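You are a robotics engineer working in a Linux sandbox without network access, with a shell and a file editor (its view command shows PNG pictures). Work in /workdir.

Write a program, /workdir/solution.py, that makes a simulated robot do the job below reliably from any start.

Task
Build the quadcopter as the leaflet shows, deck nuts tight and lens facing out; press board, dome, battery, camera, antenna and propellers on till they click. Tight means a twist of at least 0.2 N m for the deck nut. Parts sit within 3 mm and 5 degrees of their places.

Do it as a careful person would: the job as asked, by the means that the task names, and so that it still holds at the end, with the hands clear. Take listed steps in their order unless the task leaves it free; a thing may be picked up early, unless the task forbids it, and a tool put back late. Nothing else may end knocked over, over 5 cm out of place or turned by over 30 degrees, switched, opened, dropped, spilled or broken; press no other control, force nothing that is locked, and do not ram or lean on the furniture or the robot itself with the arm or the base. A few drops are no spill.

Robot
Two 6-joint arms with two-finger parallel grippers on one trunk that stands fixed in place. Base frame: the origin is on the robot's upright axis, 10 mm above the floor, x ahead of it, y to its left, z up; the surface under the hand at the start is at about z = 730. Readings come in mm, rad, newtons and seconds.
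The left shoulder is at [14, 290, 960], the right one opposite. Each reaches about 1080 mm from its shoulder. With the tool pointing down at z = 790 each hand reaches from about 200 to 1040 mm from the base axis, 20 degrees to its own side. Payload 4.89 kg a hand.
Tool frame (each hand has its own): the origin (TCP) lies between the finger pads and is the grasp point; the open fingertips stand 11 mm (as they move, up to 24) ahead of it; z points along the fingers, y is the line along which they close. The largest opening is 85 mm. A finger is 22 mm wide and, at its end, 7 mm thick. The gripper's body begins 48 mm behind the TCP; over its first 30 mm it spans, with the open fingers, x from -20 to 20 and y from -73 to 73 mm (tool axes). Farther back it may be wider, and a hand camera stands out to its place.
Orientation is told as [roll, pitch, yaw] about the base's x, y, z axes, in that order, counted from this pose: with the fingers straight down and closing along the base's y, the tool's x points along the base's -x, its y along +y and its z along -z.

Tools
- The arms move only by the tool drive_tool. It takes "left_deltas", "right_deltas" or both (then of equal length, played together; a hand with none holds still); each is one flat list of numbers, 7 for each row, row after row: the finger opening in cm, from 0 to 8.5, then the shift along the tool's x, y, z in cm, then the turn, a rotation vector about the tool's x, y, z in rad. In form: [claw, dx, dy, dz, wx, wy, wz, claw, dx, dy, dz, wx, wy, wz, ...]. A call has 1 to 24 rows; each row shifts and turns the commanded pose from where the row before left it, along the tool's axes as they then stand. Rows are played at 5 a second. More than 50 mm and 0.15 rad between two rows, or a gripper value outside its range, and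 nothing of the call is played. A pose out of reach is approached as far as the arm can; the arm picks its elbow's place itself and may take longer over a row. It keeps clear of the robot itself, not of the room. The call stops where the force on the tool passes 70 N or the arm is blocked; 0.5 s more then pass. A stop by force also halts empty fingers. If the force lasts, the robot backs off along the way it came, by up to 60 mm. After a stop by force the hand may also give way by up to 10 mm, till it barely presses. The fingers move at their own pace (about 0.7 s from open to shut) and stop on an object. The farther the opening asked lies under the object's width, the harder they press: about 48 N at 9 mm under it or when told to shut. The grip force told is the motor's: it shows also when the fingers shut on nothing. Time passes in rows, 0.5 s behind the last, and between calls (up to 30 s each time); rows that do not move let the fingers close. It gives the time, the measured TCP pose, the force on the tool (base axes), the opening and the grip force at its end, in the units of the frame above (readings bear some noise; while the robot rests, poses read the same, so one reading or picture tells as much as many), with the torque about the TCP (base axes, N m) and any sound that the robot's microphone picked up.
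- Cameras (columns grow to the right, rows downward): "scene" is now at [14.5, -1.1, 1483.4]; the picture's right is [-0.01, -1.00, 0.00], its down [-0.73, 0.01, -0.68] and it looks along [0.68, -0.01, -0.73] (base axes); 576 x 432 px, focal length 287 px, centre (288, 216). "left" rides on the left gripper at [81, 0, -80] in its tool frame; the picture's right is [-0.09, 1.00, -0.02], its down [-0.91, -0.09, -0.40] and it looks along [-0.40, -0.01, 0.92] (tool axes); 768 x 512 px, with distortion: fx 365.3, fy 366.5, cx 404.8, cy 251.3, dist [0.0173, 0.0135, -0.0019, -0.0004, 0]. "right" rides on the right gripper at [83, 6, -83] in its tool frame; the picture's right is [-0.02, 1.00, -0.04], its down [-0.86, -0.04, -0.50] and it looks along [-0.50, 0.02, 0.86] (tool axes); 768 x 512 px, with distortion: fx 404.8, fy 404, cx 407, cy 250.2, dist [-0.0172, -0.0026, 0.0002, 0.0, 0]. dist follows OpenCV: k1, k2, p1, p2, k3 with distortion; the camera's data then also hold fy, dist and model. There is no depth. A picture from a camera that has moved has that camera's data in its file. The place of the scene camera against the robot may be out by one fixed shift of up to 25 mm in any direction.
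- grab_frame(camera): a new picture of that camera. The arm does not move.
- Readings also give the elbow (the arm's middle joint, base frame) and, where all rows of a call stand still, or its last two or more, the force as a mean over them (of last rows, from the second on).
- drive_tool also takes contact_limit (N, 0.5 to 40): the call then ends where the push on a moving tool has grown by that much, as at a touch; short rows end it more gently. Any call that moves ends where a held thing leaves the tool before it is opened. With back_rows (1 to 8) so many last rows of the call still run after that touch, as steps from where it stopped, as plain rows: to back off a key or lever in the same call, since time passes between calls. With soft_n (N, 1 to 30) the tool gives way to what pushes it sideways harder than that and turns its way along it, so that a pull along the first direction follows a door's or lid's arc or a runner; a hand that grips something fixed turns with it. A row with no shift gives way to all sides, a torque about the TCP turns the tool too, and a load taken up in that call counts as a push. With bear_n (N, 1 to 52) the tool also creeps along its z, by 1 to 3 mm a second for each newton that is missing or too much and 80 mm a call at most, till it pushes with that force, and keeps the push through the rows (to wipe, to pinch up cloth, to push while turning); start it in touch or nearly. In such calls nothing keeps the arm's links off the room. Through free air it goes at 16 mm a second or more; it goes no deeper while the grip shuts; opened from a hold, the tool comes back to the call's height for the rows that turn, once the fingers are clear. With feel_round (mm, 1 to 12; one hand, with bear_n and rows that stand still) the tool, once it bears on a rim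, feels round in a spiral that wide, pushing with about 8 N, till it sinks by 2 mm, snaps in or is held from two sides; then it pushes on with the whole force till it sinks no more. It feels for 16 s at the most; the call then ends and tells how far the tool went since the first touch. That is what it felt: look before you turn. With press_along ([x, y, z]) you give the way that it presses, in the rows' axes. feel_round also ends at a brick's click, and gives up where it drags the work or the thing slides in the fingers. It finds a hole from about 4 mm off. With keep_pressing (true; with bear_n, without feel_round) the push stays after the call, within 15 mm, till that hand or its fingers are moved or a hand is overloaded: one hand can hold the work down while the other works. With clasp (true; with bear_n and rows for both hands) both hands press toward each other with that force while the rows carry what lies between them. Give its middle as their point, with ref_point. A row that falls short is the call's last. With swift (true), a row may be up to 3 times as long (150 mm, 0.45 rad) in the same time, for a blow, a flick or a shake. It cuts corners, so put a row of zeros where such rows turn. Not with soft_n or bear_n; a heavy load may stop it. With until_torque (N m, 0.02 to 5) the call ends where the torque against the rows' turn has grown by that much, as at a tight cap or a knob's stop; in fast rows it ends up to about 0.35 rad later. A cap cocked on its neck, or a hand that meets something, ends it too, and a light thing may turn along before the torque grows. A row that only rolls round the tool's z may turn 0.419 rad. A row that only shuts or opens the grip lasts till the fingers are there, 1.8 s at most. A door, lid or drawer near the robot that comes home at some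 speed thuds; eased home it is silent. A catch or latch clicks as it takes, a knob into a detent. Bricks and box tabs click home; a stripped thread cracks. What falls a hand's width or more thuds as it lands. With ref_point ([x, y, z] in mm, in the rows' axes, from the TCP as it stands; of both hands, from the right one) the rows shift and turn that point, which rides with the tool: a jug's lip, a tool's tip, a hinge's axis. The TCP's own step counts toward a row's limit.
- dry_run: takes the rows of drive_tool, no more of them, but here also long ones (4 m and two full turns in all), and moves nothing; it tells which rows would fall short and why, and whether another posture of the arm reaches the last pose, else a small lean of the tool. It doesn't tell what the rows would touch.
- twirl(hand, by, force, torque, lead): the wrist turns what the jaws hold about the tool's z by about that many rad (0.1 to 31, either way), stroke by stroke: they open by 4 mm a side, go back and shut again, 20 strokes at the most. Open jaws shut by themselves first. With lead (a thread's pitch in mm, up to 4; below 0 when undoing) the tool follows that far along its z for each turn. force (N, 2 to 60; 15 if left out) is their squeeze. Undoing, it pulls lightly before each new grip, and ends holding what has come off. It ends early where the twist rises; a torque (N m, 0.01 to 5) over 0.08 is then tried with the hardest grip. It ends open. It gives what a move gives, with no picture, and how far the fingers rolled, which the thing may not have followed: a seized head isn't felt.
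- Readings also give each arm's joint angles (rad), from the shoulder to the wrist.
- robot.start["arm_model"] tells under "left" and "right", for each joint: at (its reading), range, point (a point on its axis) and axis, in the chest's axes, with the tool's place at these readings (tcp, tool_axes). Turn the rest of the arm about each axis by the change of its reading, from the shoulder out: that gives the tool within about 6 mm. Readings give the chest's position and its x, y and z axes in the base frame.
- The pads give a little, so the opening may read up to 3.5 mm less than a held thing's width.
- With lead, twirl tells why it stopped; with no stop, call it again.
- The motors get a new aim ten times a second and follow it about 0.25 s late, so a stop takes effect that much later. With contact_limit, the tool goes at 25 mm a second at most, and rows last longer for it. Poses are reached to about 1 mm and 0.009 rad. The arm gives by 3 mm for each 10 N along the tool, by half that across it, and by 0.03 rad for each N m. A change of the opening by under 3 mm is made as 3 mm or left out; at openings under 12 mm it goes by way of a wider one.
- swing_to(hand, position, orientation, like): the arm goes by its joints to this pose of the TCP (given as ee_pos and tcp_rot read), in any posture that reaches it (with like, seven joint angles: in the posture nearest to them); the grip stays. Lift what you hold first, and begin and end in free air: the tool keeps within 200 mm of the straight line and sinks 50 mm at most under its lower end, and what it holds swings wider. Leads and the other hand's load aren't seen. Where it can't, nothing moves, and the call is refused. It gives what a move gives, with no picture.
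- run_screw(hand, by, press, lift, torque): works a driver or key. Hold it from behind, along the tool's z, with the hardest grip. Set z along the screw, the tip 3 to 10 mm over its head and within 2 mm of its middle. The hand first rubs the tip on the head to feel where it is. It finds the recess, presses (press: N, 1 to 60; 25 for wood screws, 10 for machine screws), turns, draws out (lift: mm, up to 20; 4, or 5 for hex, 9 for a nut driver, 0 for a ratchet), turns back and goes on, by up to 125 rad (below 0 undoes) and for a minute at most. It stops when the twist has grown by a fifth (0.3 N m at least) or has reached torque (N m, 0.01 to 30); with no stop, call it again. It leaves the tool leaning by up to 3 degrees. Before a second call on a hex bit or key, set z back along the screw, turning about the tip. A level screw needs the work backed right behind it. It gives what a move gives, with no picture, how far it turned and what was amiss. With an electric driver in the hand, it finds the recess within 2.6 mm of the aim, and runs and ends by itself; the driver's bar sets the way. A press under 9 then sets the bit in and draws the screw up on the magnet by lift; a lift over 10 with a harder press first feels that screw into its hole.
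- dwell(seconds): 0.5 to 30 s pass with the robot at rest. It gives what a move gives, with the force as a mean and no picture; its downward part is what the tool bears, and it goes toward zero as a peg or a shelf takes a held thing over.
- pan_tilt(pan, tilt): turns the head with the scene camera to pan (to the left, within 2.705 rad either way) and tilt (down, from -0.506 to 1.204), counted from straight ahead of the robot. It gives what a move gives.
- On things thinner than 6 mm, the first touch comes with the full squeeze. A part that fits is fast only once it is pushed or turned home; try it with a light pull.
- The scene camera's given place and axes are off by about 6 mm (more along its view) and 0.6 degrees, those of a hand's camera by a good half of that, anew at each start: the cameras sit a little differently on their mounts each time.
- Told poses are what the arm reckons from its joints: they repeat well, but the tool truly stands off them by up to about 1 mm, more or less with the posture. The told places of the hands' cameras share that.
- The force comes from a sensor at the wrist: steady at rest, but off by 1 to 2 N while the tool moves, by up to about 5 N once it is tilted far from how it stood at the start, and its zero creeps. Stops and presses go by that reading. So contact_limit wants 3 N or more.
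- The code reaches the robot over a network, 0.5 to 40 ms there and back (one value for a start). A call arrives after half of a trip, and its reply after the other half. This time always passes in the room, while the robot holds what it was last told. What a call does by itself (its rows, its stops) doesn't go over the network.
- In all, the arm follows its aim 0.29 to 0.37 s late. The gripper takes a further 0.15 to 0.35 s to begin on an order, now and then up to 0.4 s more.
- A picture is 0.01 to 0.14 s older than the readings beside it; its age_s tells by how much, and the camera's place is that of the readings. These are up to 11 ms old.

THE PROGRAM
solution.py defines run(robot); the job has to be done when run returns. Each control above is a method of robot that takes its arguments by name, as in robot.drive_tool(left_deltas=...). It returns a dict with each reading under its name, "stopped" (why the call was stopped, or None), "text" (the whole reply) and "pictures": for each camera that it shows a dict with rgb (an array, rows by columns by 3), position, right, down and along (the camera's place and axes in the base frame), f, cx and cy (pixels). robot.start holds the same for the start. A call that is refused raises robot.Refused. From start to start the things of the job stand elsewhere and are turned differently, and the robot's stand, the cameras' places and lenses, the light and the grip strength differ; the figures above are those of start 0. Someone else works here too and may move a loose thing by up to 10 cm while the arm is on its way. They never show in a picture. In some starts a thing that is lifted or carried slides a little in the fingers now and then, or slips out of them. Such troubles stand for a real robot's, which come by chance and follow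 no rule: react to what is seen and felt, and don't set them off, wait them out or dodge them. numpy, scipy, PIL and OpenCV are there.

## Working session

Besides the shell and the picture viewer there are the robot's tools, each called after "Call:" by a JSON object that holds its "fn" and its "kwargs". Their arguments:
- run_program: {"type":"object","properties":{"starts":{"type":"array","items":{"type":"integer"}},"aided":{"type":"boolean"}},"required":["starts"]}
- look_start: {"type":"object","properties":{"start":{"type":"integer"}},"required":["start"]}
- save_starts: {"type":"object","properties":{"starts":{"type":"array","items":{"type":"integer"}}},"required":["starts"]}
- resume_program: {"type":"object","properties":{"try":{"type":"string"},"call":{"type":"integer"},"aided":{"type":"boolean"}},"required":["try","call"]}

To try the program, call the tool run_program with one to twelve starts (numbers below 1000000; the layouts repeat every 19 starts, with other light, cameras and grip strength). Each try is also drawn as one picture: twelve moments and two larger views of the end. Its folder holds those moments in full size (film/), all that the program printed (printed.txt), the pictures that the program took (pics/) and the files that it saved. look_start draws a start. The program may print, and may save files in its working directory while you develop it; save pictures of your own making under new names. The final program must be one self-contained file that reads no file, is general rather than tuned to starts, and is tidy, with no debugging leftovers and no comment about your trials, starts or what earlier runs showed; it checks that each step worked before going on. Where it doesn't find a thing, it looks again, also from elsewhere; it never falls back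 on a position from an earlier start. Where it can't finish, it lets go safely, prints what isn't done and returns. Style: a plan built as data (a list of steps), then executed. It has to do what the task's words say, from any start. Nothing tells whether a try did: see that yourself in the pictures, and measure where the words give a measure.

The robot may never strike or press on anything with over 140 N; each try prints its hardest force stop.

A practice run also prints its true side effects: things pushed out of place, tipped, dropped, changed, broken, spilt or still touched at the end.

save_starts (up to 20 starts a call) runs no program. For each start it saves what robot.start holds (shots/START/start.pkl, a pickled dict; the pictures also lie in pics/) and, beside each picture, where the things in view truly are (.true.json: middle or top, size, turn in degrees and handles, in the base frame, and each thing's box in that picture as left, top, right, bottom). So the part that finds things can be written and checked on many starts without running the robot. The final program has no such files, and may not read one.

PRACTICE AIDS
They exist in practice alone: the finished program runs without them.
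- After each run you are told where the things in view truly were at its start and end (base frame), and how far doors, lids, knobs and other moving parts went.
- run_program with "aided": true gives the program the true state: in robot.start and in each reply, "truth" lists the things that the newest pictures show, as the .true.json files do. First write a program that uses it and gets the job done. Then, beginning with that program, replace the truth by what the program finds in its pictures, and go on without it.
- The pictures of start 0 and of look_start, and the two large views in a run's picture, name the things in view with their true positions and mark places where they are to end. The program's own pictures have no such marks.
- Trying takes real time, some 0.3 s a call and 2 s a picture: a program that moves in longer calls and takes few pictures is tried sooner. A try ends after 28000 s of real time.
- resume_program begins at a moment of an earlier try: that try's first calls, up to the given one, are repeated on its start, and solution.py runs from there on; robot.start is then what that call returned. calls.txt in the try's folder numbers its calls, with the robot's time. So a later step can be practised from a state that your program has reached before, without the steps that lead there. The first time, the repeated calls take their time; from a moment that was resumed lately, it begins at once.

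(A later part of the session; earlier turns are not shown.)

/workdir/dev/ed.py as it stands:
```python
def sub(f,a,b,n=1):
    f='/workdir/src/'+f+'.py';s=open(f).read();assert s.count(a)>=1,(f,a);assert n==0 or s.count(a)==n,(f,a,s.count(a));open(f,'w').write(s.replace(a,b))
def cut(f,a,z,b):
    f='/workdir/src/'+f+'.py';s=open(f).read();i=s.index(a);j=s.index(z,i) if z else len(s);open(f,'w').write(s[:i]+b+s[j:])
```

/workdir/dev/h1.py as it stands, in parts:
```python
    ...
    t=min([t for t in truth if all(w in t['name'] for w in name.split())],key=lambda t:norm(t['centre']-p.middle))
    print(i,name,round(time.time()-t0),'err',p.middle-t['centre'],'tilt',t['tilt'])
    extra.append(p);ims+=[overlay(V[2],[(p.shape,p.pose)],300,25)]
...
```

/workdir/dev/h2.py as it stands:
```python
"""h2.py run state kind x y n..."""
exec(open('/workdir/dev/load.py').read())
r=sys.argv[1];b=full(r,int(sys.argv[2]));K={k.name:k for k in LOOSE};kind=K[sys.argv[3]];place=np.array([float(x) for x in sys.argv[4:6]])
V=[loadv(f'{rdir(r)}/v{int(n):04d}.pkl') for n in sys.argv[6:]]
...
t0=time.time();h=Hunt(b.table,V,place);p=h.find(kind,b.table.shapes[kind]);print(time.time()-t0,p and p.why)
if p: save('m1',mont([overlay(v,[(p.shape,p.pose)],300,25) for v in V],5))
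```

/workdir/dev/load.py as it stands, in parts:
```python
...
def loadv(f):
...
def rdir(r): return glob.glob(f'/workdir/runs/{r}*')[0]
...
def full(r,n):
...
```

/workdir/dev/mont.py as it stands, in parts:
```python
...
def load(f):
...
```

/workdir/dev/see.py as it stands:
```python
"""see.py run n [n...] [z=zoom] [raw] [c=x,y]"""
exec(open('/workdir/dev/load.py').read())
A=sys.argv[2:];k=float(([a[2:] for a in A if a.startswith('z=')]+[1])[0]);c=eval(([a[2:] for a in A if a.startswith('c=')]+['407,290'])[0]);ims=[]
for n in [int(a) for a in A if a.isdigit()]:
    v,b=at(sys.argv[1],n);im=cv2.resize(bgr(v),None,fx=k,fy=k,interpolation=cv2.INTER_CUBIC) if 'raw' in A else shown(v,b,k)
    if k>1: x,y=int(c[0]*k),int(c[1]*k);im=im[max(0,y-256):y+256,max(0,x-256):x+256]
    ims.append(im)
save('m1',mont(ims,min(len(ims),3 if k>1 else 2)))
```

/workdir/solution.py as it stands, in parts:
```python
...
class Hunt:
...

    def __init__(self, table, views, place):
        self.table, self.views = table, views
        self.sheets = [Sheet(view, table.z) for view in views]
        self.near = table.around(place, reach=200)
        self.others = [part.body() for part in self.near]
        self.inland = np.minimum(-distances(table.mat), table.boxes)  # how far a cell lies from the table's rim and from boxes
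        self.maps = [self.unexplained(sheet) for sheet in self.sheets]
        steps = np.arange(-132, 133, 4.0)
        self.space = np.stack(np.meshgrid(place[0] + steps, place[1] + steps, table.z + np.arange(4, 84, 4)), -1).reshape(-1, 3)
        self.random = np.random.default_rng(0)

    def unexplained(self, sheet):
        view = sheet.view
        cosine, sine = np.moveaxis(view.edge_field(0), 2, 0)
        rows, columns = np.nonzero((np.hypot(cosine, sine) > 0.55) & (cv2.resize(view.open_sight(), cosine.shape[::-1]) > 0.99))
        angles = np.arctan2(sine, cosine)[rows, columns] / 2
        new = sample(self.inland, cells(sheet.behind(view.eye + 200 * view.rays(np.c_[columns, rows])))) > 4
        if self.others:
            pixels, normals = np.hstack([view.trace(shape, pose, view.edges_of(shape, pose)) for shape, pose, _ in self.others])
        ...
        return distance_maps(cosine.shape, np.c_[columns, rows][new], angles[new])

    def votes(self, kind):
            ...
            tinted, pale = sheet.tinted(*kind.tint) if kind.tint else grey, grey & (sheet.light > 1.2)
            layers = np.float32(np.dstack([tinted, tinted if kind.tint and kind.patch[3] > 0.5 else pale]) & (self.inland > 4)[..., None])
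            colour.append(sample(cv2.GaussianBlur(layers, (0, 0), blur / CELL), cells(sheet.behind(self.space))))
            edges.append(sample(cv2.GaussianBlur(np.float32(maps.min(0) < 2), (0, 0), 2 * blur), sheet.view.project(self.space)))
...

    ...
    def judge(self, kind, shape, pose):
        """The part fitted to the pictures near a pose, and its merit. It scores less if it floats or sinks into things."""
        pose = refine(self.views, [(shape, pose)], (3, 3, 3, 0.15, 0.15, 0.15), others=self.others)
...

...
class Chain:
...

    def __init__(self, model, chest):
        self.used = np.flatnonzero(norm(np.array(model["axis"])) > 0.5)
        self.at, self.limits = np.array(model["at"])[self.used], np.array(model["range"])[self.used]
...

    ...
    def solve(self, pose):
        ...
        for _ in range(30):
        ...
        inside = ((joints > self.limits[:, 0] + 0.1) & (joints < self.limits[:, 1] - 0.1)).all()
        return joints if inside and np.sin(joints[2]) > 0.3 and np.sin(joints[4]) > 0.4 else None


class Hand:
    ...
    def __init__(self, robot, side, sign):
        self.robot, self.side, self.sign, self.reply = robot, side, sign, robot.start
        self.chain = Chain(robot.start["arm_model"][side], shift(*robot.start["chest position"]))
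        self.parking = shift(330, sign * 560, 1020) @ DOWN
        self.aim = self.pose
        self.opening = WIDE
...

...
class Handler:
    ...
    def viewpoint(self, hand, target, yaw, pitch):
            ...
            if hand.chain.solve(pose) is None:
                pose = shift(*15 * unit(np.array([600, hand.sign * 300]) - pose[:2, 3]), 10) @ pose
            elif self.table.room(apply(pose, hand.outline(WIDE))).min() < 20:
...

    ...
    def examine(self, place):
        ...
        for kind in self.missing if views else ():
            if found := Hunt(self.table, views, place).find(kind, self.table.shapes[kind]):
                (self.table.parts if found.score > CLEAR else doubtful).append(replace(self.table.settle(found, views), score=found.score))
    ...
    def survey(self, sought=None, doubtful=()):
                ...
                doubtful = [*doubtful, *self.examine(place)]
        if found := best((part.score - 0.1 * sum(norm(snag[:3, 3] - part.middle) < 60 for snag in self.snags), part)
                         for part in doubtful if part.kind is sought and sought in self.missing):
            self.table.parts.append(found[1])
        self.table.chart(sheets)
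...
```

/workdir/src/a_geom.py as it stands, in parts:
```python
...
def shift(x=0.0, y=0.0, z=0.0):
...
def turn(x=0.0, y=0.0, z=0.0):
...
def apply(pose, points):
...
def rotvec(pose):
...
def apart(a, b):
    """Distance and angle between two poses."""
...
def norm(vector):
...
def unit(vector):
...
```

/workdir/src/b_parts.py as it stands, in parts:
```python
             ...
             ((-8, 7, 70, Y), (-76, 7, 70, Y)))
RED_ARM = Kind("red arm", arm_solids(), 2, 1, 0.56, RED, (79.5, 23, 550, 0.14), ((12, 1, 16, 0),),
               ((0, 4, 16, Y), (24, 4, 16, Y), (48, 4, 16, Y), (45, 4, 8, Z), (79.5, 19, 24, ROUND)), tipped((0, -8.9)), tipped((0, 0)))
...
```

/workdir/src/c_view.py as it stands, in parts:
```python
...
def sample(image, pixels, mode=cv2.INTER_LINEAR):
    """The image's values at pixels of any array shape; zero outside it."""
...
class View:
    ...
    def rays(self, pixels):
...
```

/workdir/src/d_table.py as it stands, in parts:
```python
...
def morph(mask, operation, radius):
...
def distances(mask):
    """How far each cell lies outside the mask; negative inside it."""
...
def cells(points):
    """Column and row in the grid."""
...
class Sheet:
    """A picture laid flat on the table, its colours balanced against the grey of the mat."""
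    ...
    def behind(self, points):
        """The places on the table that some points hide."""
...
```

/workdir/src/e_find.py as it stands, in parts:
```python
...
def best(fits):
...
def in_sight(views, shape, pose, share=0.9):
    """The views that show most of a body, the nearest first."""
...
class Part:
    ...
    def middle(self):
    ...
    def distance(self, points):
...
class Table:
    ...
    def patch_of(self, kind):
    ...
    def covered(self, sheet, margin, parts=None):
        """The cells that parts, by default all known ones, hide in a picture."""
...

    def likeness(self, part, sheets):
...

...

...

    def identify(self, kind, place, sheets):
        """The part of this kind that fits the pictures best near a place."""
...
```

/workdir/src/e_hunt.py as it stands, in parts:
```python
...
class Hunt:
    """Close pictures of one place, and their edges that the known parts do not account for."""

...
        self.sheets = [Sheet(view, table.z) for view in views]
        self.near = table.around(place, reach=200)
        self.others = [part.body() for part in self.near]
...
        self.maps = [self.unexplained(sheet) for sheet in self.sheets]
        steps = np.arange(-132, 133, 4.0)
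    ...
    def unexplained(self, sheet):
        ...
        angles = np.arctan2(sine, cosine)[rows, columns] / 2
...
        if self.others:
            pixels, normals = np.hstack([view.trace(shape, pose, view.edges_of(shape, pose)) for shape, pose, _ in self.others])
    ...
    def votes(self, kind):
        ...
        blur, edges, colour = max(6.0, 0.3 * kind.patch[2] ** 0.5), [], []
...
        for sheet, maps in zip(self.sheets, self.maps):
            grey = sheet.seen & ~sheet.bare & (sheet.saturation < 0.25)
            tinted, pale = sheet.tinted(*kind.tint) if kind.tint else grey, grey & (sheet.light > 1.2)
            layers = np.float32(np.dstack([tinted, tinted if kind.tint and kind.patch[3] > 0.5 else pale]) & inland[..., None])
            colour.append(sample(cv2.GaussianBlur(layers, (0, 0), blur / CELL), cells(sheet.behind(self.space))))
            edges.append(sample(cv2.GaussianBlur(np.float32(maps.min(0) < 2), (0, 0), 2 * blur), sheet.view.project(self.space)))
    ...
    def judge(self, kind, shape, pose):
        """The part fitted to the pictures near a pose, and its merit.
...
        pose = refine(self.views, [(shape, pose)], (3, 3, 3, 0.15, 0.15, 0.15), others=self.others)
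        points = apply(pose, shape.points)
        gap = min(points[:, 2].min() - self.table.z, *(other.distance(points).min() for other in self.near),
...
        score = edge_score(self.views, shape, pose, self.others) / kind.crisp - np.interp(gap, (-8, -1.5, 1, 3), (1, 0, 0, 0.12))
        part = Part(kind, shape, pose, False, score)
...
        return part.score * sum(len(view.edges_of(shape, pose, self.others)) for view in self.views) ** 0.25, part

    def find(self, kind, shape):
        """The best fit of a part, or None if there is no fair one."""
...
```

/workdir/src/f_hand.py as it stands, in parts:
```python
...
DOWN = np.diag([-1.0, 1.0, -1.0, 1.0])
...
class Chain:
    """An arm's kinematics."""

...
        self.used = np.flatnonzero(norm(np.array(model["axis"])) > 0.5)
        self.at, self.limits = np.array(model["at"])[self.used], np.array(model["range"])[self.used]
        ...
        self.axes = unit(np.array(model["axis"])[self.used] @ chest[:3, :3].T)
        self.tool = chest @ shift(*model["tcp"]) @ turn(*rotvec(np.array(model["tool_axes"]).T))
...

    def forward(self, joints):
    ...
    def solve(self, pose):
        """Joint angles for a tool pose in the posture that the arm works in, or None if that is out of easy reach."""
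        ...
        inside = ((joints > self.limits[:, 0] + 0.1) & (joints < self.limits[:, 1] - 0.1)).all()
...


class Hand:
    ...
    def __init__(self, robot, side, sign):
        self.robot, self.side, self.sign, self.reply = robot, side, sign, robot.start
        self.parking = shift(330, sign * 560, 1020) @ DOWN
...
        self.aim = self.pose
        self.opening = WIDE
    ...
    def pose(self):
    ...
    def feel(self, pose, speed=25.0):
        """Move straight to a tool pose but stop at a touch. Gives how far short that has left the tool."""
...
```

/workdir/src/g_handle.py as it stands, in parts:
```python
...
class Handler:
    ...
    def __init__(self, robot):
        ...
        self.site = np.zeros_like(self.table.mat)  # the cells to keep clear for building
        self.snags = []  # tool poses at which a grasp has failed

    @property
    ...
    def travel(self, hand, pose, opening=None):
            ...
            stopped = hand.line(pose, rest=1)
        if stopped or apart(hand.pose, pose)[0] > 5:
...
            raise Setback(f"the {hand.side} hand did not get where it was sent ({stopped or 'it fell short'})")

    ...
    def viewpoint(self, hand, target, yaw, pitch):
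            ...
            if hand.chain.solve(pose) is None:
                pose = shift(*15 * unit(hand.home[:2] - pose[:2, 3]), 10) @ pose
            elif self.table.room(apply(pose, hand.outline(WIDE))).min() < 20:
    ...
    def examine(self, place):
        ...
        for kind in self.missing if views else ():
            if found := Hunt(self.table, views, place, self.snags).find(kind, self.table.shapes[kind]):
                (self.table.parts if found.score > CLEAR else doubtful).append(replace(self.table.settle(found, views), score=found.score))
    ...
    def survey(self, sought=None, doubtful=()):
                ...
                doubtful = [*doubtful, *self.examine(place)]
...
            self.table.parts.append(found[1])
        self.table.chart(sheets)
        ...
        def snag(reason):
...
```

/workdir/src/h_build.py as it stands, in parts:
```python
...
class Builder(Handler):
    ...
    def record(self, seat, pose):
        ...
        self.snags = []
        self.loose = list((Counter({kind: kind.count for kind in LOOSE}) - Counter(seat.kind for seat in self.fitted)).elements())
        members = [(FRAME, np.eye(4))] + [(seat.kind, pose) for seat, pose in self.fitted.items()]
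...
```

View /workdir/runs/033_start72/film.png

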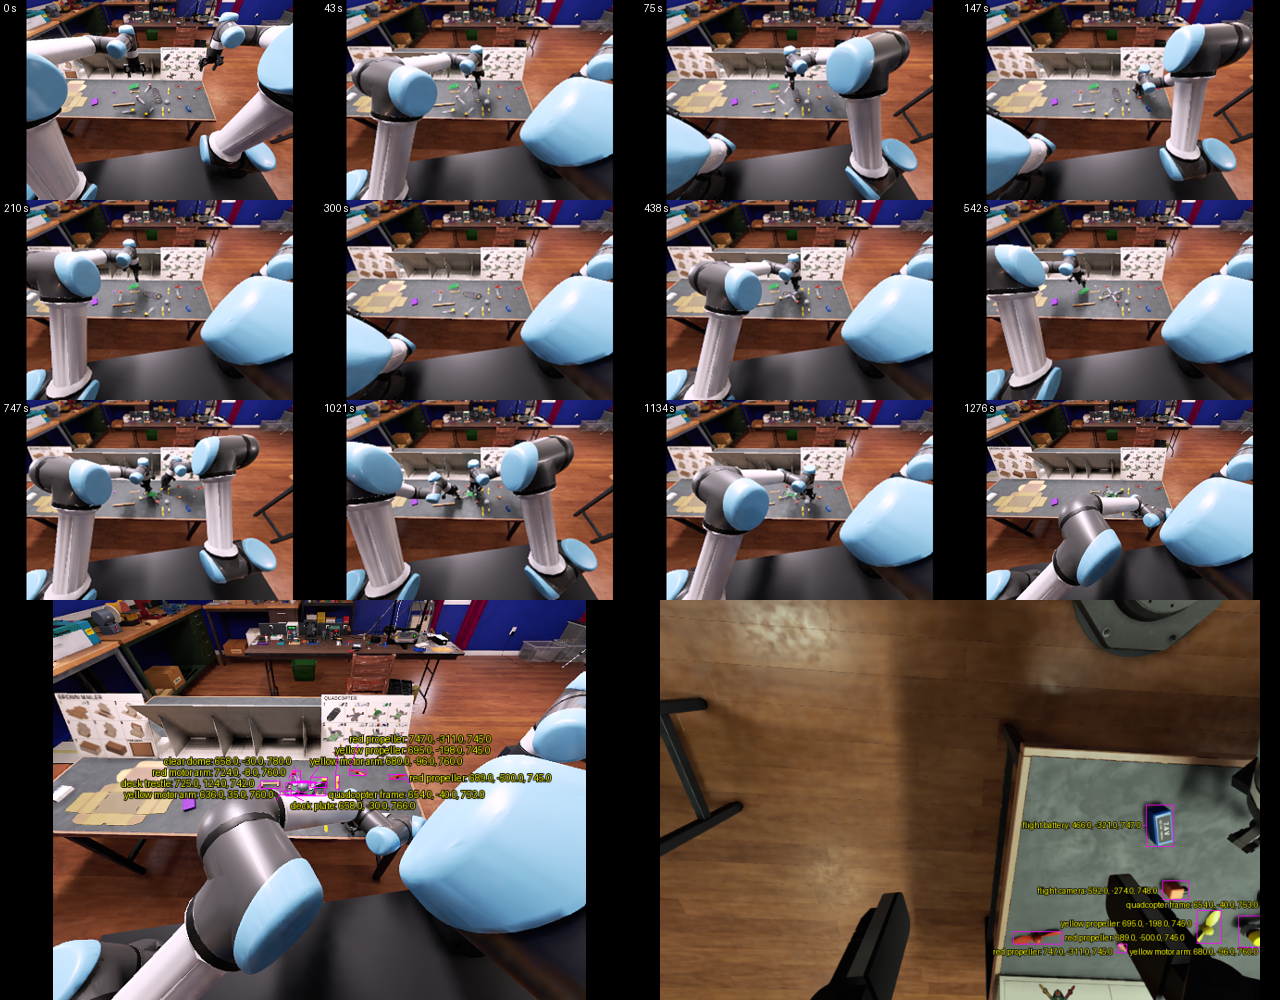

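```bash
cd /workdir && cat > /tmp/e.py <<'E'
exec(open('/workdir/dev/ed.py').read())
sub('f_hand','''    def __init__(self, model, chest):
''','''    def __init__(self, model, chest, parking):
''')
sub('f_hand','''        self.tool = chest @ shift(*model["tcp"]) @ turn(*rotvec(np.array(model["tool_axes"]).T))
''','''        self.tool = chest @ shift(*model["tcp"]) @ turn(*rotvec(np.array(model["tool_axes"]).T))
        self.twin = parking[None, :3, 3] * [1, -1, 1]  # points on the other arm, which is parked as this one's mirror image
        self.twin = np.vstack([self.twin, self.forward(self.solve(parking))[1] * [1, -1, 1]])
''')
sub('f_hand','''        return joints if inside and np.sin(joints[2]) > 0.3 and np.sin(joints[4]) > 0.4 else None
''','''        clear = norm(points[3:, None] - self.twin).min() > 200
        return joints if inside and clear and np.sin(joints[2]) > 0.3 and np.sin(joints[4]) > 0.4 else None
''')
sub('f_hand','''        self.chain = Chain(robot.start["arm_model"][side], shift(*robot.start["chest position"]))
        self.parking = shift(330, sign * 560, 1020) @ DOWN
''','''        self.parking = shift(330, sign * 560, 1020) @ DOWN
        self.home = np.array([600, sign * 300, 1000])  # here the arm moves most freely
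        self.chain = Chain(robot.start["arm_model"][side], shift(*robot.start["chest position"]), self.parking)
''')
sub('g_handle','''shift(*15 * unit(np.array([600, hand.sign * 300]) - pose[:2, 3]), 10) @ pose''','''shift(*15 * unit(hand.home[:2] - pose[:2, 3]), 10) @ pose''')
sub('g_handle','''        if stopped or apart(hand.pose, pose)[0] > 5:
            raise''','''        if stopped or apart(hand.pose, pose)[0] > 5:
            hand.feel(shift(*60 * unit(hand.home - hand.pose[:3, 3])) @ hand.pose)
            raise''')
# hunt
sub('e_hunt','''    def __init__(self, table, views, place):
        self.table, self.views = table, views
''','''    def __init__(self, table, views, place, snags=()):
        self.table, self.views, self.snags = table, views, snags
''')
sub('e_hunt','''        self.inland = np.minimum(-distances(table.mat), table.boxes)  # how far a cell lies from the table's rim and from boxes
''','''        self.rim = -distances(table.mat)  # how far a cell lies inside the table's wooden rim
''')
sub('e_hunt','''        new = sample(self.inland, cells(sheet.behind(view.eye + 200 * view.rays(np.c_[columns, rows])))) > 4
''','''        places = [cells(sheet.behind(view.eye + 200 * view.rays(np.c_[columns - along * np.sin(angles), rows + along * np.cos(angles)])))
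                  for along in (0, 40)]
        rim, further = (sample(self.rim, place) for place in places)
        new = (sample(self.table.boxes, places[0]) > 4) & (rim > np.where(np.abs(further - rim) > 3, -40, 4))
''')
sub('e_hunt','''pale]) & (self.inland > 4)[..., None])
''','''pale]) & inland[..., None])
''')
sub('e_hunt','''        for sheet, maps in zip(self.sheets, self.maps):
            grey''','''        inland = np.minimum(self.rim, self.table.boxes) > 4
        for sheet, maps in zip(self.sheets, self.maps):
            grey''')
sub('e_hunt','''        gap = min(points[:, 2].min() - self.table.z, *(other.distance(points).min() for other in self.near),
                  np.median(sample(self.inland, cells(points))) - 3)
''','''        gap = min(points[:, 2].min() - self.table.z, *(other.distance(points).min() for other in self.near),
                  np.median(sample(self.rim, cells(points))) + 16, np.median(sample(self.table.boxes, cells(points))) - 3)
''')
sub('e_hunt','''        part.score = self.table.likeness(part, self.sheets)
''','''        misses = sum(part.distance(snag[None, :3, 3])[0] < 28 for snag in self.snags)
        part.score = self.table.likeness(part, self.sheets) - 0.07 * min(misses, 3)
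''')
sub('e_hunt','''"""The part fitted to the pictures near a pose, and its merit. It scores less if it floats or sinks into things."""''','''"""The part fitted to the pictures near a pose, and its merit.
        It scores less if it floats, sinks into things or lies where the fingers have sought it in vain."""''')
sub('g_handle','Hunt(self.table, views, place).find(kind','Hunt(self.table, views, place, self.snags).find(kind')
sub('g_handle','''        if found := best((part.score - 0.1 * sum(norm(snag[:3, 3] - part.middle) < 60 for snag in self.snags), part)
                         for part in doubtful if part.kind is sought and sought in self.missing):
''','''        if found := best((part.score, part) for part in doubtful if part.kind is sought and sought in self.missing):
''')
cut('e_find','    def likeness(','    def identify(','''    def likeness(self, part, sheets):
        """The part's score, lessened where its outline lacks its colours or lies over bare mat."""
        outlines = np.array([self.covered(sheet, 0, [part]) & sheet.seen for sheet in sheets])

        def share(masks):
            return max(1, (outlines & list(masks)).sum()) / max(1, outlines.sum())

        tint, usual = part.kind.tint, part.kind.patch[3]
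        greyish = usual < 0.5 or not tint
        hidden = greyish and apply(part.pose, self.patch_of(part.kind))[2] < part.middle[2] - 3
        tinted = share(sheet.tinted(*tint) for sheet in sheets) / usual if tint and not hidden else 1
        grey = share(sheet.saturation < 0.2 for sheet in sheets) if greyish else 1
        bare = share(morph(sheet.bare, cv2.MORPH_OPEN, 14) for sheet in sheets)
        part.why = round(tinted, 2), round(grey, 2), round(bare, 2)  #DBG
        return float(part.score * min(1.0, 2.2 * tinted, 2.2 / tinted, 2.4 * grey) - 2 * max(0.0, bare - 0.15))

''')
sub('h_build','''        self.loose = list((Counter(''','''        self.snags = []
        self.loose = list((Counter(''')
E
python /tmp/e.py && sed -i 's/print(time.time()-t0)/print(time.time()-t0,p and p.why)/; s/^b.table.parts=\[p for p in b.table.parts if p.kind is not kind or norm(p.middle\[:2\]-place)>120\]/b.table.parts=[p for p in b.table.parts if p.kind is not kind or norm(p.middle[:2]-place)>60]/' dev/h2.py && python dev/h2.py 033_start63 114 "yellow arm" 384 325 120 122 124 126 128;  python dev/h2.py 033_start63 247 "yellow arm" 500 300 253 255 257 259 261; ls dev
```

```text
HUNT yellow arm [364.65 309.41 747.61] [(5.63, 0.84, 100), (5.51, 0.82, 98), (4.7, 0.7, 81), (4.57, 0.69, 93), (4.18, 0.62, 109), (3.68, 0.56, 67), (2.78, 0.44, 68), (2.48, 0.39, 69)]
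7.813347578048706 (np.float64(0.86), np.float64(0.7), np.float64(0.0))
HUNT yellow arm [500.6  302.11 756.35] [(4.19, 0.61, 82), (3.88, 0.58, 86), (3.7, 0.56, 87), (3.66, 0.55, 86), (3.66, 0.55, 89), (3.64, 0.55, 82), (3.52, 0.53, 87), (3.47, 0.52, 88)]
11.437821626663208 (np.float64(2.05), np.float64(0.45), np.float64(0.13))
C.pkl
C0.npy
b1.py
b2.py
base0.py
build.py
cal0.py
d1.py
dbg.py
drops.py
ed.py
ev
exp1.py
exp2.py
exp3.py
exp4.py
exp5.py
exp6.py
exp7.py
h1.py
h2.py
l1.py
lg
load.py
m2.py
measure.py
models_p.py
mont.py
o1.py
ortho0.py
p1.py
p2.py
p3.py
s2.py
s3.py
s4.py
scores.py
see.py
sm
t1.py
t2.py
t3.py
tab.py
tab.txt
tools.py
w1.py
w2.py
w3.py
```

```bash
cd /workdir && sed -i "s/'tilt',t\['tilt'\])/'tilt',t['tilt'],np.round(p.why,2),round(p.score,2))/" dev/h1.py && ls -d runs/024* && cat dev/s3.py | head -30; for r in $(ls -d runs/024* | xargs -n1 basename); do python dev/h1.py $r | grep -v HUNT & done; wait
```

```text
runs/024_start0
exec(open('/workdir/dev/load.py').read())
for n in (543,603):
    v,b=at('025',n);seat=b.S[9]
    b.sight(v,seat)
    print([p.kind.name for p in b.intruders()], P6(b.fitted[seat]))
    print(b.sits([v],seat))
    sh=b.table.shapes[ANTENNA];P=b.frame.pose@b.fitted[seat]
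    i=v.edges_of(sh,P,b.bodies(seat));print(len(i),Counter(sh.owner[i]))
    a=v.agreement(*v.trace(sh,P,i))
    for o in set(sh.owner[i]): print(o,a[sh.owner[i]==o].round(1))
0 yellow propeller 6 err [ 1.05 -0.1   1.23] tilt 0 [0.93 1.   0.  ] 1.04
1 red propeller 6 err [ 0.65 -0.56  0.92] tilt 161 [1.02 1.   0.  ] 1.08
2 yellow propeller 6 err [ 1.   -0.13  0.97] tilt 90 [0.65 1.   0.  ] 0.99
3 red propeller 7 err [ 0.03 -0.    1.06] tilt 0 [1.04 1.   0.  ] 1.15
4 antenna 5 err [ 0.36 -0.55  1.12] tilt 0 [1.   0.71 0.  ] 0.92
5 camera 6 err [ 0.77 -0.13  0.94] tilt 0 [0.86 1.   0.  ] 1.14
6 battery 7 err [0.66 0.01 1.15] tilt 0 [0.7 1.  0. ] 1.09
7 deck nut 9 err [ 0.18 -0.26  0.64] tilt 90 [1.   0.76 0.  ] 0.73
8 board 6 err [0.32 0.58 0.06] tilt 0 [0.89 1.   0.  ] 1.21
9 deck nut 9 err [0.13 0.12 0.11] tilt 90 [1.   0.64 0.  ] 0.72
```

```bash
cd /workdir && cat > dev/g1.py <<'E'
exec(open('/workdir/dev/load.py').read())
for r in sys.argv[1:]:
    d=rdir(r);ns=sorted(int(f[-6:-2]) for f in glob.glob(d+'/state*.z'));b=full(r,ns[1])
    V=[loadv(f) for f in sorted(glob.glob(d+'/v*.pkl'))[:12]]
    for v in V: v.pose=v.told@b.hands[v.side=='left'].correction
    S=[Sheet(v,b.table.z) for v in V];out=[]
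    for p in b.table.parts:
        if p.kind.tint and p.kind.patch[3]>.5: continue
        vs=in_sight(V,p.shape,p.pose,.6)[:3];b.table.likeness(p,[s for s in S if s.view in vs]);out.append(f'{p.kind.name[:2]} {p.why[0]:.1f}/{p.why[1]:.2f}')
    print(r[-2:],' '.join(out).replace('1.0/','/'))
E
python dev/g1.py 033_start59 033_start61 033_start63 033_start72 029_start44 029_start52 & python dev/g1.py 029_start53 029_start56 030_start42 030_start46 026_start41 027_start45; wait
```

```text
59 fr /0.99 re 1.9/0.72 re 1.1/0.82 ye 1.9/0.71 ye /0.78 de /1.00 de /1.00 do /1.00 an 1.2/0.69
61 fr /0.98 re 0.9/0.86 re 1.8/0.74 ye 1.2/0.81 ye 0.5/0.83 de /1.00 de /1.00 an 1.1/0.72 do /1.00
63 fr /0.99 re 1.9/0.72 re 1.9/0.73 ye 2.0/0.68 ye 0.9/0.74 de /1.00 de /1.00 do /1.00 an 1.3/0.67
72 fr /0.99 re 2.2/0.69 re 1.9/0.74 ye 1.4/0.75 ye 1.4/0.77 de /1.00 do /1.00 an /0.73
44 fr /0.99 re 1.9/0.73 re 1.9/0.71 ye 1.6/0.73 ye 0.8/0.75 de /1.00 de /1.00 do /1.00 an 1.1/0.71
52 fr /0.99 re 2.0/0.71 re 1.4/0.79 ye 0.9/0.83 ye 1.8/0.71 de /1.00 de /1.00 do /1.00 an 1.4/0.66
53 fr /0.99 re 2.2/0.68 re 1.8/0.74 ye /0.77 ye 1.1/0.75 de /1.00 do /1.00 an /0.71
56 fr /0.98 re 2.0/0.71 re 1.6/0.77 ye 0.9/0.81 ye 1.5/0.71 de /1.00 de /1.00 do /1.00 an 0.9/0.75
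42 fr /0.98 re 0.9/0.86 re 1.7/0.75 ye 0.6/0.82 ye 1.1/0.80 de /1.00 de /1.00 an 0.9/0.72 do /1.00
46 fr /0.99 re 1.9/0.72 re 1.7/0.73 ye 2.1/0.65 ye 0.8/0.73 de /1.00 de /1.00 do /1.00 an 0.8/0.76
41 fr /0.97 re 1.4/0.79 re 1.5/0.79 ye 0.9/0.84 ye 1.6/0.73 de /1.00 de /1.00 an 1.1/0.72
45 fr /0.98 re 1.5/0.74 re 2.0/0.71 ye 1.7/0.72 ye 1.9/0.69 de /1.00 de /1.00 do /1.00 an 1.1/0.71
```

```bash
cd /workdir && sed -i 's/2.2 \/ tinted, 2.4 \* grey)/2.2 \/ tinted, 2.8 * grey ** 2)/' src/e_find.py && sed -i 's/(79.5, 23, 550, 0.14)/(79.5, 23, 550, 0.15)/' src/b_parts.py && dev/ev 033_start59 700 1100 "=====|regard|slid" | grep -B3 -A3 -E "SETBACK" ; grep -n "does not go" runs/033_start61/log.txt
```

```text
[906] regard 0.03 [-0.66 -0.24 0 0 0 0 ]
[906] slid? 0.15 [-5.76 -0.06 0.02 0 18 -0.26]
[906] SLID 0.07 [-5.76 -0.06 0.02 0 18 -0.26]
[906] SETBACK the red propeller has shifted in the fingers
[906] ===== 18 recover cpu 196
[965] ===== 18 press the red propeller on cpu 206
[965] pick red propeller left 0.16 [623 67 730 0 0 65] grip [ 0 0 24 0 0 0 ]
--
[981] regard 0.06 [-0.48 0.19 0 0 0 0 ]
[981] slid? 0.06 [-0.14 0.14 -0.48 0 0.04 0.12]
[981] SLID 0.06 [-0.48 0.19 0 0 0 0 ]
[981] SETBACK the red propeller has shifted in the fingers
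[981] ===== 18 recover cpu 209
[1002] HUNT red propeller [631 69 738 ] [(5.68, 1.11, 0
[1039] ===== 18 press the red propeller on cpu 227
312:[236] SETBACK the yellow arm does not go on to its seat
```

```bash
cd /workdir && dev/lg 033_start59 889 906 120 | grep -vE "follow|host"; dev/lg 033_start59 972 981 120 | grep -vE "follow|host"; python dev/see.py 033_start59 900 902 906 975 977 981 z=1.5 c=407,300
```

```text
[889] regard 0.987 [-0.02 -0. 0. -0. -0. -0. ]
[889] ENTERED [0.34 0.22 0.9 0.16 0.09 0.24]
[890] . r 1505.9 [ 718.5 -170.8 791.6] F [ 0.3 0. 12.8] Tz 0.0 w 14.9 36.6
[890] PRESS yellow propeller 12 -0.4 [ 0.3 0. 12.8]
[891] . r 1507.8 [ 718.5 -170.7 790.4] F [-2.1 -0.8 21.1] Tz 0.03 w 14.9 36.8 {'heard': 'snap'}
[891] PRESS yellow propeller 22 -1.6 [-2.1 -0.8 21.1] snap
[892] . r 1509.5 [ 718.5 -170.6 790.6] F [0.1 0.4 2.9] Tz 0.02 w 14.9 36.6
[893] . r 1510.7 [ 718.5 -170.6 790.6] F [0. 0.6 3. ] Tz 0.02 w 14.9 36.6
[894] . r 1512.6 [ 718.3 -170.8 789.6] F [0.1 0.6 0.3] Tz 0.01 w 24.1 0.2
[895] . r 1514.1 [ 718.2 -170.7 830.1] F [-0.1 0.7 0.4] Tz 0.0 w 24.1 0.0
[896] INSPECT yellow propeller 1.02 [-0.05 -0.04 0.09 0.02 -0. 0.1 ]
[896] ===== 18 press the red propeller on cpu 195.4
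[896] pick red propeller right 0.09 [ 736.92 -297.57 730.64 0. -0. 16.86] grip [ 0. 0. 24.54 0. 0. 0. ]
[897] . r 1517.9 [ 736.3 -297.8 825.4] F [0.1 0.8 0.1] Tz 0.0 w 24.1 0.0
[899] . r 1521.2 [ 736.3 -297.9 774.8] F [ 0.5 -0.1 0.3] Tz 0.0 w 24.1 0.1
[901] . r 1523.3 [ 736.5 -297.9 755.1] F [0.9 0.1 1.1] Tz -0.01 w 24.1 0.0
[902] . r 1525.4 [ 736.5 -297.9 755.1] F [0.6 0.2 0.8] Tz 0.0 w 14.9 37.2
[903] in hand [ 0.29 0.14 -0.05 -0.06 0.11 0.05]
[904] . r 1526.7 [ 736.4 -297.9 774.4] F [ 0.5 0.3 -0.5] Tz 0.0 w 14.9 36.7
[905] . r 1529.5 [693. -27.9 826.5] F [ 1. -0.6 0.1] Tz -0.01 w 14.9 36.5
[906] regard 0.03 [-0.66 -0.24 -0. 0. -0. -0. ]
[906] slid? 0.15 [-5.76 -0.06 0.02 -0. 18.22 -0.26]
[906] SLID 0.07 [-5.76 -0.06 0.02 -0. 18.22 -0.26]
[906] SETBACK the red propeller has shifted in the fingers
[906] ===== 18 recover cpu 196.12
[972] . l 1637.2 [623.5 67.1 755.3] F [ 0.6 1. -0.3] Tz 0.04 w 14.9 36.9
[973] in hand [-0.28 0.12 0.09 0.21 -0.11 -0.13]
[974] . l 1638.6 [623. 66.9 775.1] F [ 0.5 1. -1.1] Tz 0.01 w 14.9 37.0
[975] . l 1640.5 [692.9 -27.1 827.1] F [ 0. 0.9 -0.5] Tz 0.02 w 14.9 36.8
[976] regard 0.903 [-0.1 -0. 0. 0. 0. 0. ]
[977] . l 1643.2 [692.3 -27. 801.7] F [ 0.6 0.6 -0.4] Tz 0.04 w 14.9 36.4
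[978] regard 0.82 [ 0.08 0.01 0. -0. 0. 0. ]
[979] . l 1645.3 [692.8 -27.2 800.1] F [ 0.2 0.5 -0.3] Tz 0.03 w 14.9 36.4
[980] . l 1647.8 [692.8 -27.4 790.5] F [0.2 0.9 3.1] Tz 0.03 w 14.9 36.7
[980] GAP red propeller [0 0] [-0.31 -0.09 -0.32 -0.08 0.06 0.19] -0.32
[981] regard 0.06 [-0.48 0.19 -0. 0. 0. -0. ]
[981] slid? 0.06 [-0.14 0.14 -0.48 0. 0.04 0.12]
[981] SLID 0.06 [-0.48 0.19 -0. 0. 0. -0. ]
[981] SETBACK the red propeller has shifted in the fingers
[981] ===== 18 recover cpu 209.26Traceback (most recent call last):
  File "/workdir/dev/see.py", line 5, in <module>
    v,b=at(sys.argv[1],n);im=cv2.resize(bgr(v),None,fx=k,fy=k,interpolation=cv2.INTER_CUBIC) if 'raw' in A else shown(v,b,k)
        ~~^^^^^^^^^^^^^^^
  File "<string>", line 28, in at
  File "<string>", line 9, in loadv
FileNotFoundError: [Errno 2] No such file or directory: '/workdir/runs/033_start59/v0902.pkl'
```

View /workdir/v/m1.png

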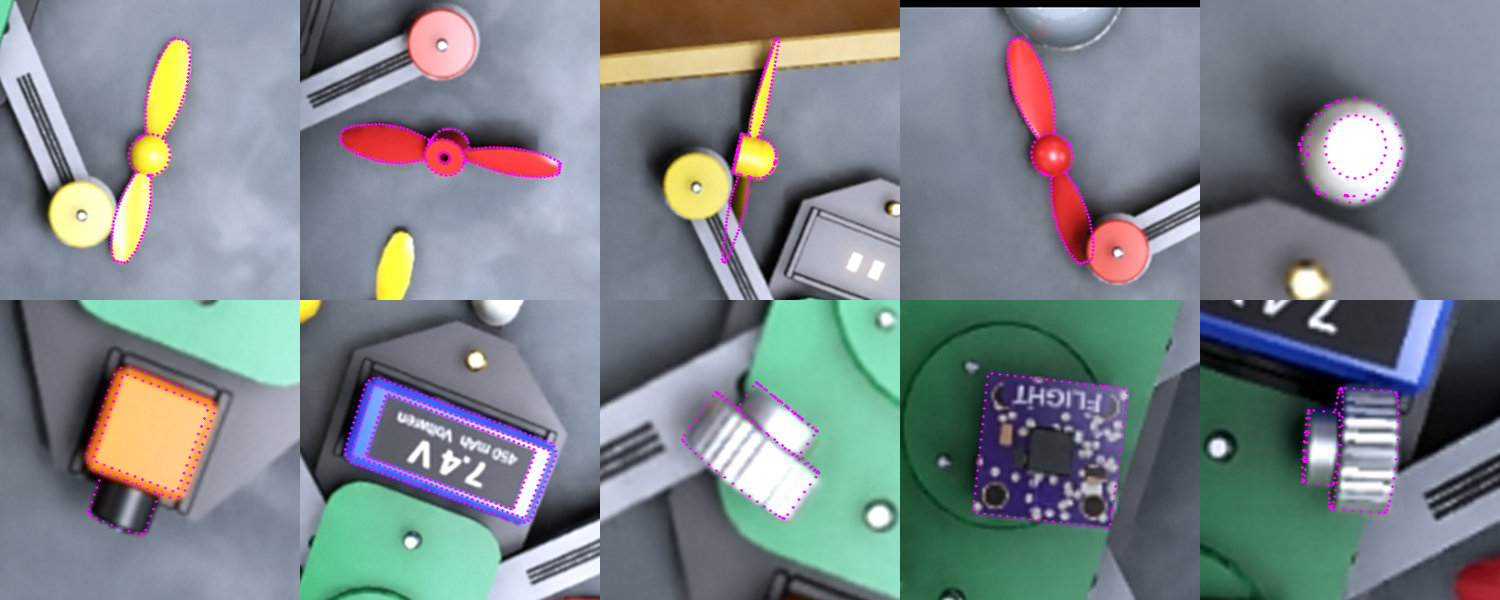

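```bash
cd /workdir && python dev/see.py 033_start59 903 906 976 978 981 889 z=1.3 c=407,300; dev/lg 033_start59 981 1065 110 | grep -vE "follow|host|w 8[45]" | head -50
```

```text
[981] regard 0.06 [-0.48 0.19 -0. 0. 0. -0. ]
[981] slid? 0.06 [-0.14 0.14 -0.48 0. 0.04 0.12]
[981] SLID 0.06 [-0.48 0.19 -0. 0. 0. -0. ]
[981] SETBACK the red propeller has shifted in the fingers
[981] ===== 18 recover cpu 209.26
[984] . l 1651.0 [692.8 -27.4 790.5] F [0.3 0.8 2.9] Tz 0.03 w 14.9 37.0
[985] . l 1652.5 [692.7 -27.1 824.9] F [ 0.4 0.7 -1.2] Tz 0.01 w 14.9 36.8
[986] . l 1654.0 [692.5 -27.3 867.4] F [ 0.3 0.5 -1.5] Tz 0.01 w 14.9 36.7
[987] . l 1655.6 [630.2 70.6 869.7] F [ 0.4 0.5 -1.2] Tz 0.02 w 14.9 36.4
[988] . l 1660.7 [631.1 70.4 804.1] F [ 0.4 0.6 -0.6] Tz 0.03 w 14.9 36.6
[989] . l 1664.9 [631.2 69.6 754.7] F [0.2 0.4 0.3] Tz 0.05 w 14.9 36.7 the force on the tool changed by as mu
[990] . l 1666.8 [631.2 69.6 754.8] F [ 0.3 0.2 -0.7] Tz 0.04 w 23.8 0.0
[991] . l 1668.4 [630.9 69.6 795. ] F [ 0.4 0.4 -0.6] Tz 0.02 w 23.8 0.1
[992] EXAMINE [631.02 69.31 737.74]
[1002] HUNT red propeller [631.72 69.49 738.2 ] [(5.68, 1.11, 0), (5.68, 1.11, 0), (5.68, 1.11, 0), (5.68, 1.1
[1002] EXAMINE [692.8 -27.4 790.5]
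[1039] STOCK 1 of 1 []
[1039] ===== 18 press the red propeller on cpu 227.26
[1039] pick red propeller left 0.14 [ 632.05 69.55 730.64 0. -0. -135. ] grip [ 0. 0. 24.54 0. 0. 180. ]
[1040] . l 1751.4 [632.2 69. 826.2] F [ 0.2 0.5 -0.6] Tz 0.02 w 23.8 0.1
[1042] . l 1754.7 [632. 69.2 775.3] F [ 0.6 0.2 -0.3] Tz 0.04 w 23.8 0.0
[1044] . l 1756.7 [632.3 69.1 755. ] F [ 0.5 0.7 -0.8] Tz 0.04 w 23.8 0.1
[1045] . l 1758.8 [632.3 69. 755. ] F [ 0.6 0.6 -0.6] Tz 0.04 w 14.9 36.8
[1046] in hand [ 0.3 -0.11 0.06 -0.07 0.15 0.01]
[1047] . l 1760.2 [631.8 69.1 775. ] F [ 0.6 0.6 -1.2] Tz 0.0 w 14.9 36.8
[1048] . l 1762.1 [693.7 -27.6 827.3] F [ 0.3 1. -0.9] Tz 0.03 w 14.9 37.1
[1049] regard 0.895 [ 0.05 -0. 0. -0. 0. 0. ]
[1050] . l 1765.0 [693.6 -27.7 802.5] F [ 0.4 0.7 -0.5] Tz 0.05 w 14.9 36.5
[1051] regard 0.86 [-0.02 -0. 0. -0. 0. 0. ]
[1052] . l 1766.9 [693.5 -27.7 800.5] F [ 0.3 0.4 -0.4] Tz 0.03 w 14.9 36.8
[1053] . l 1769.1 [693.1 -27.8 791.8] F [0.5 0.9 0.2] Tz 0.02 w 14.9 36.8 the force on the tool changed by as 
[1053] GAP red propeller [0 0] [ 0.43 0.36 0.95 0.04 -0.13 -0.39] 0.953
[1054] regard 0.87 [-0.01 -0. 0. -0. 0. 0. ]
[1054] ENTERED [ 0.64 -0.3 0.95 0.04 -0.13 -0.19]
[1055] . l 1771.8 [693.5 -27.9 791.5] F [-0.1 2. 13.1] Tz 0.02 w 14.9 36.4
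[1055] PRESS red propeller 12 -0.3 [-0.1 2. 13.1]
[1056] . l 1773.7 [693.4 -27.8 791.4] F [ 0.2 1.1 21.7] Tz 0.03 w 14.9 36.5
[1056] PRESS red propeller 22 -0.4 [ 0.2 1.1 21.7]
[1057] . l 1775.6 [693.7 -27.9 790.3] F [-3. 2.4 33.9] Tz 0.0 w 14.9 36.7 {'heard': 'snap'}
[1057] PRESS red propeller 32 -1.5 [-3. 2.4 33.9] snap
[1058] . l 1777.3 [693.4 -27.8 790.5] F [3. 0.6 1.6] Tz 0.03 w 14.9 36.2
[1059] . l 1778.5 [693.2 -27.8 790.5] F [2.5 0.6 1.9] Tz 0.07 w 14.9 36.5
[1060] . l 1780.4 [693.1 -27.8 789.5] F [ 0.5 0.3 -0.5] Tz 0.02 w 24.1 0.1
[1061] . l 1781.9 [693.1 -27.7 829.8] F [ 0.5 0.8 -1.1] Tz 0.01 w 24.1 0.0
[1062] INSPECT red propeller 1.06 [ 0.14 0.06 -1.05 0.01 0.02 0.07]
[1064] . l 1788.9 [ 328.5 558.7 1021.7] F [ 0.5 0. -0.7] Tz 0.03 w 24.1 0.0
[1065] . l 1790.0 [ 329.8 559.7 1019.4] F [ 0.5 0.1 -0.5] Tz 0.0 w 24.1 0.0
[1065] END
```

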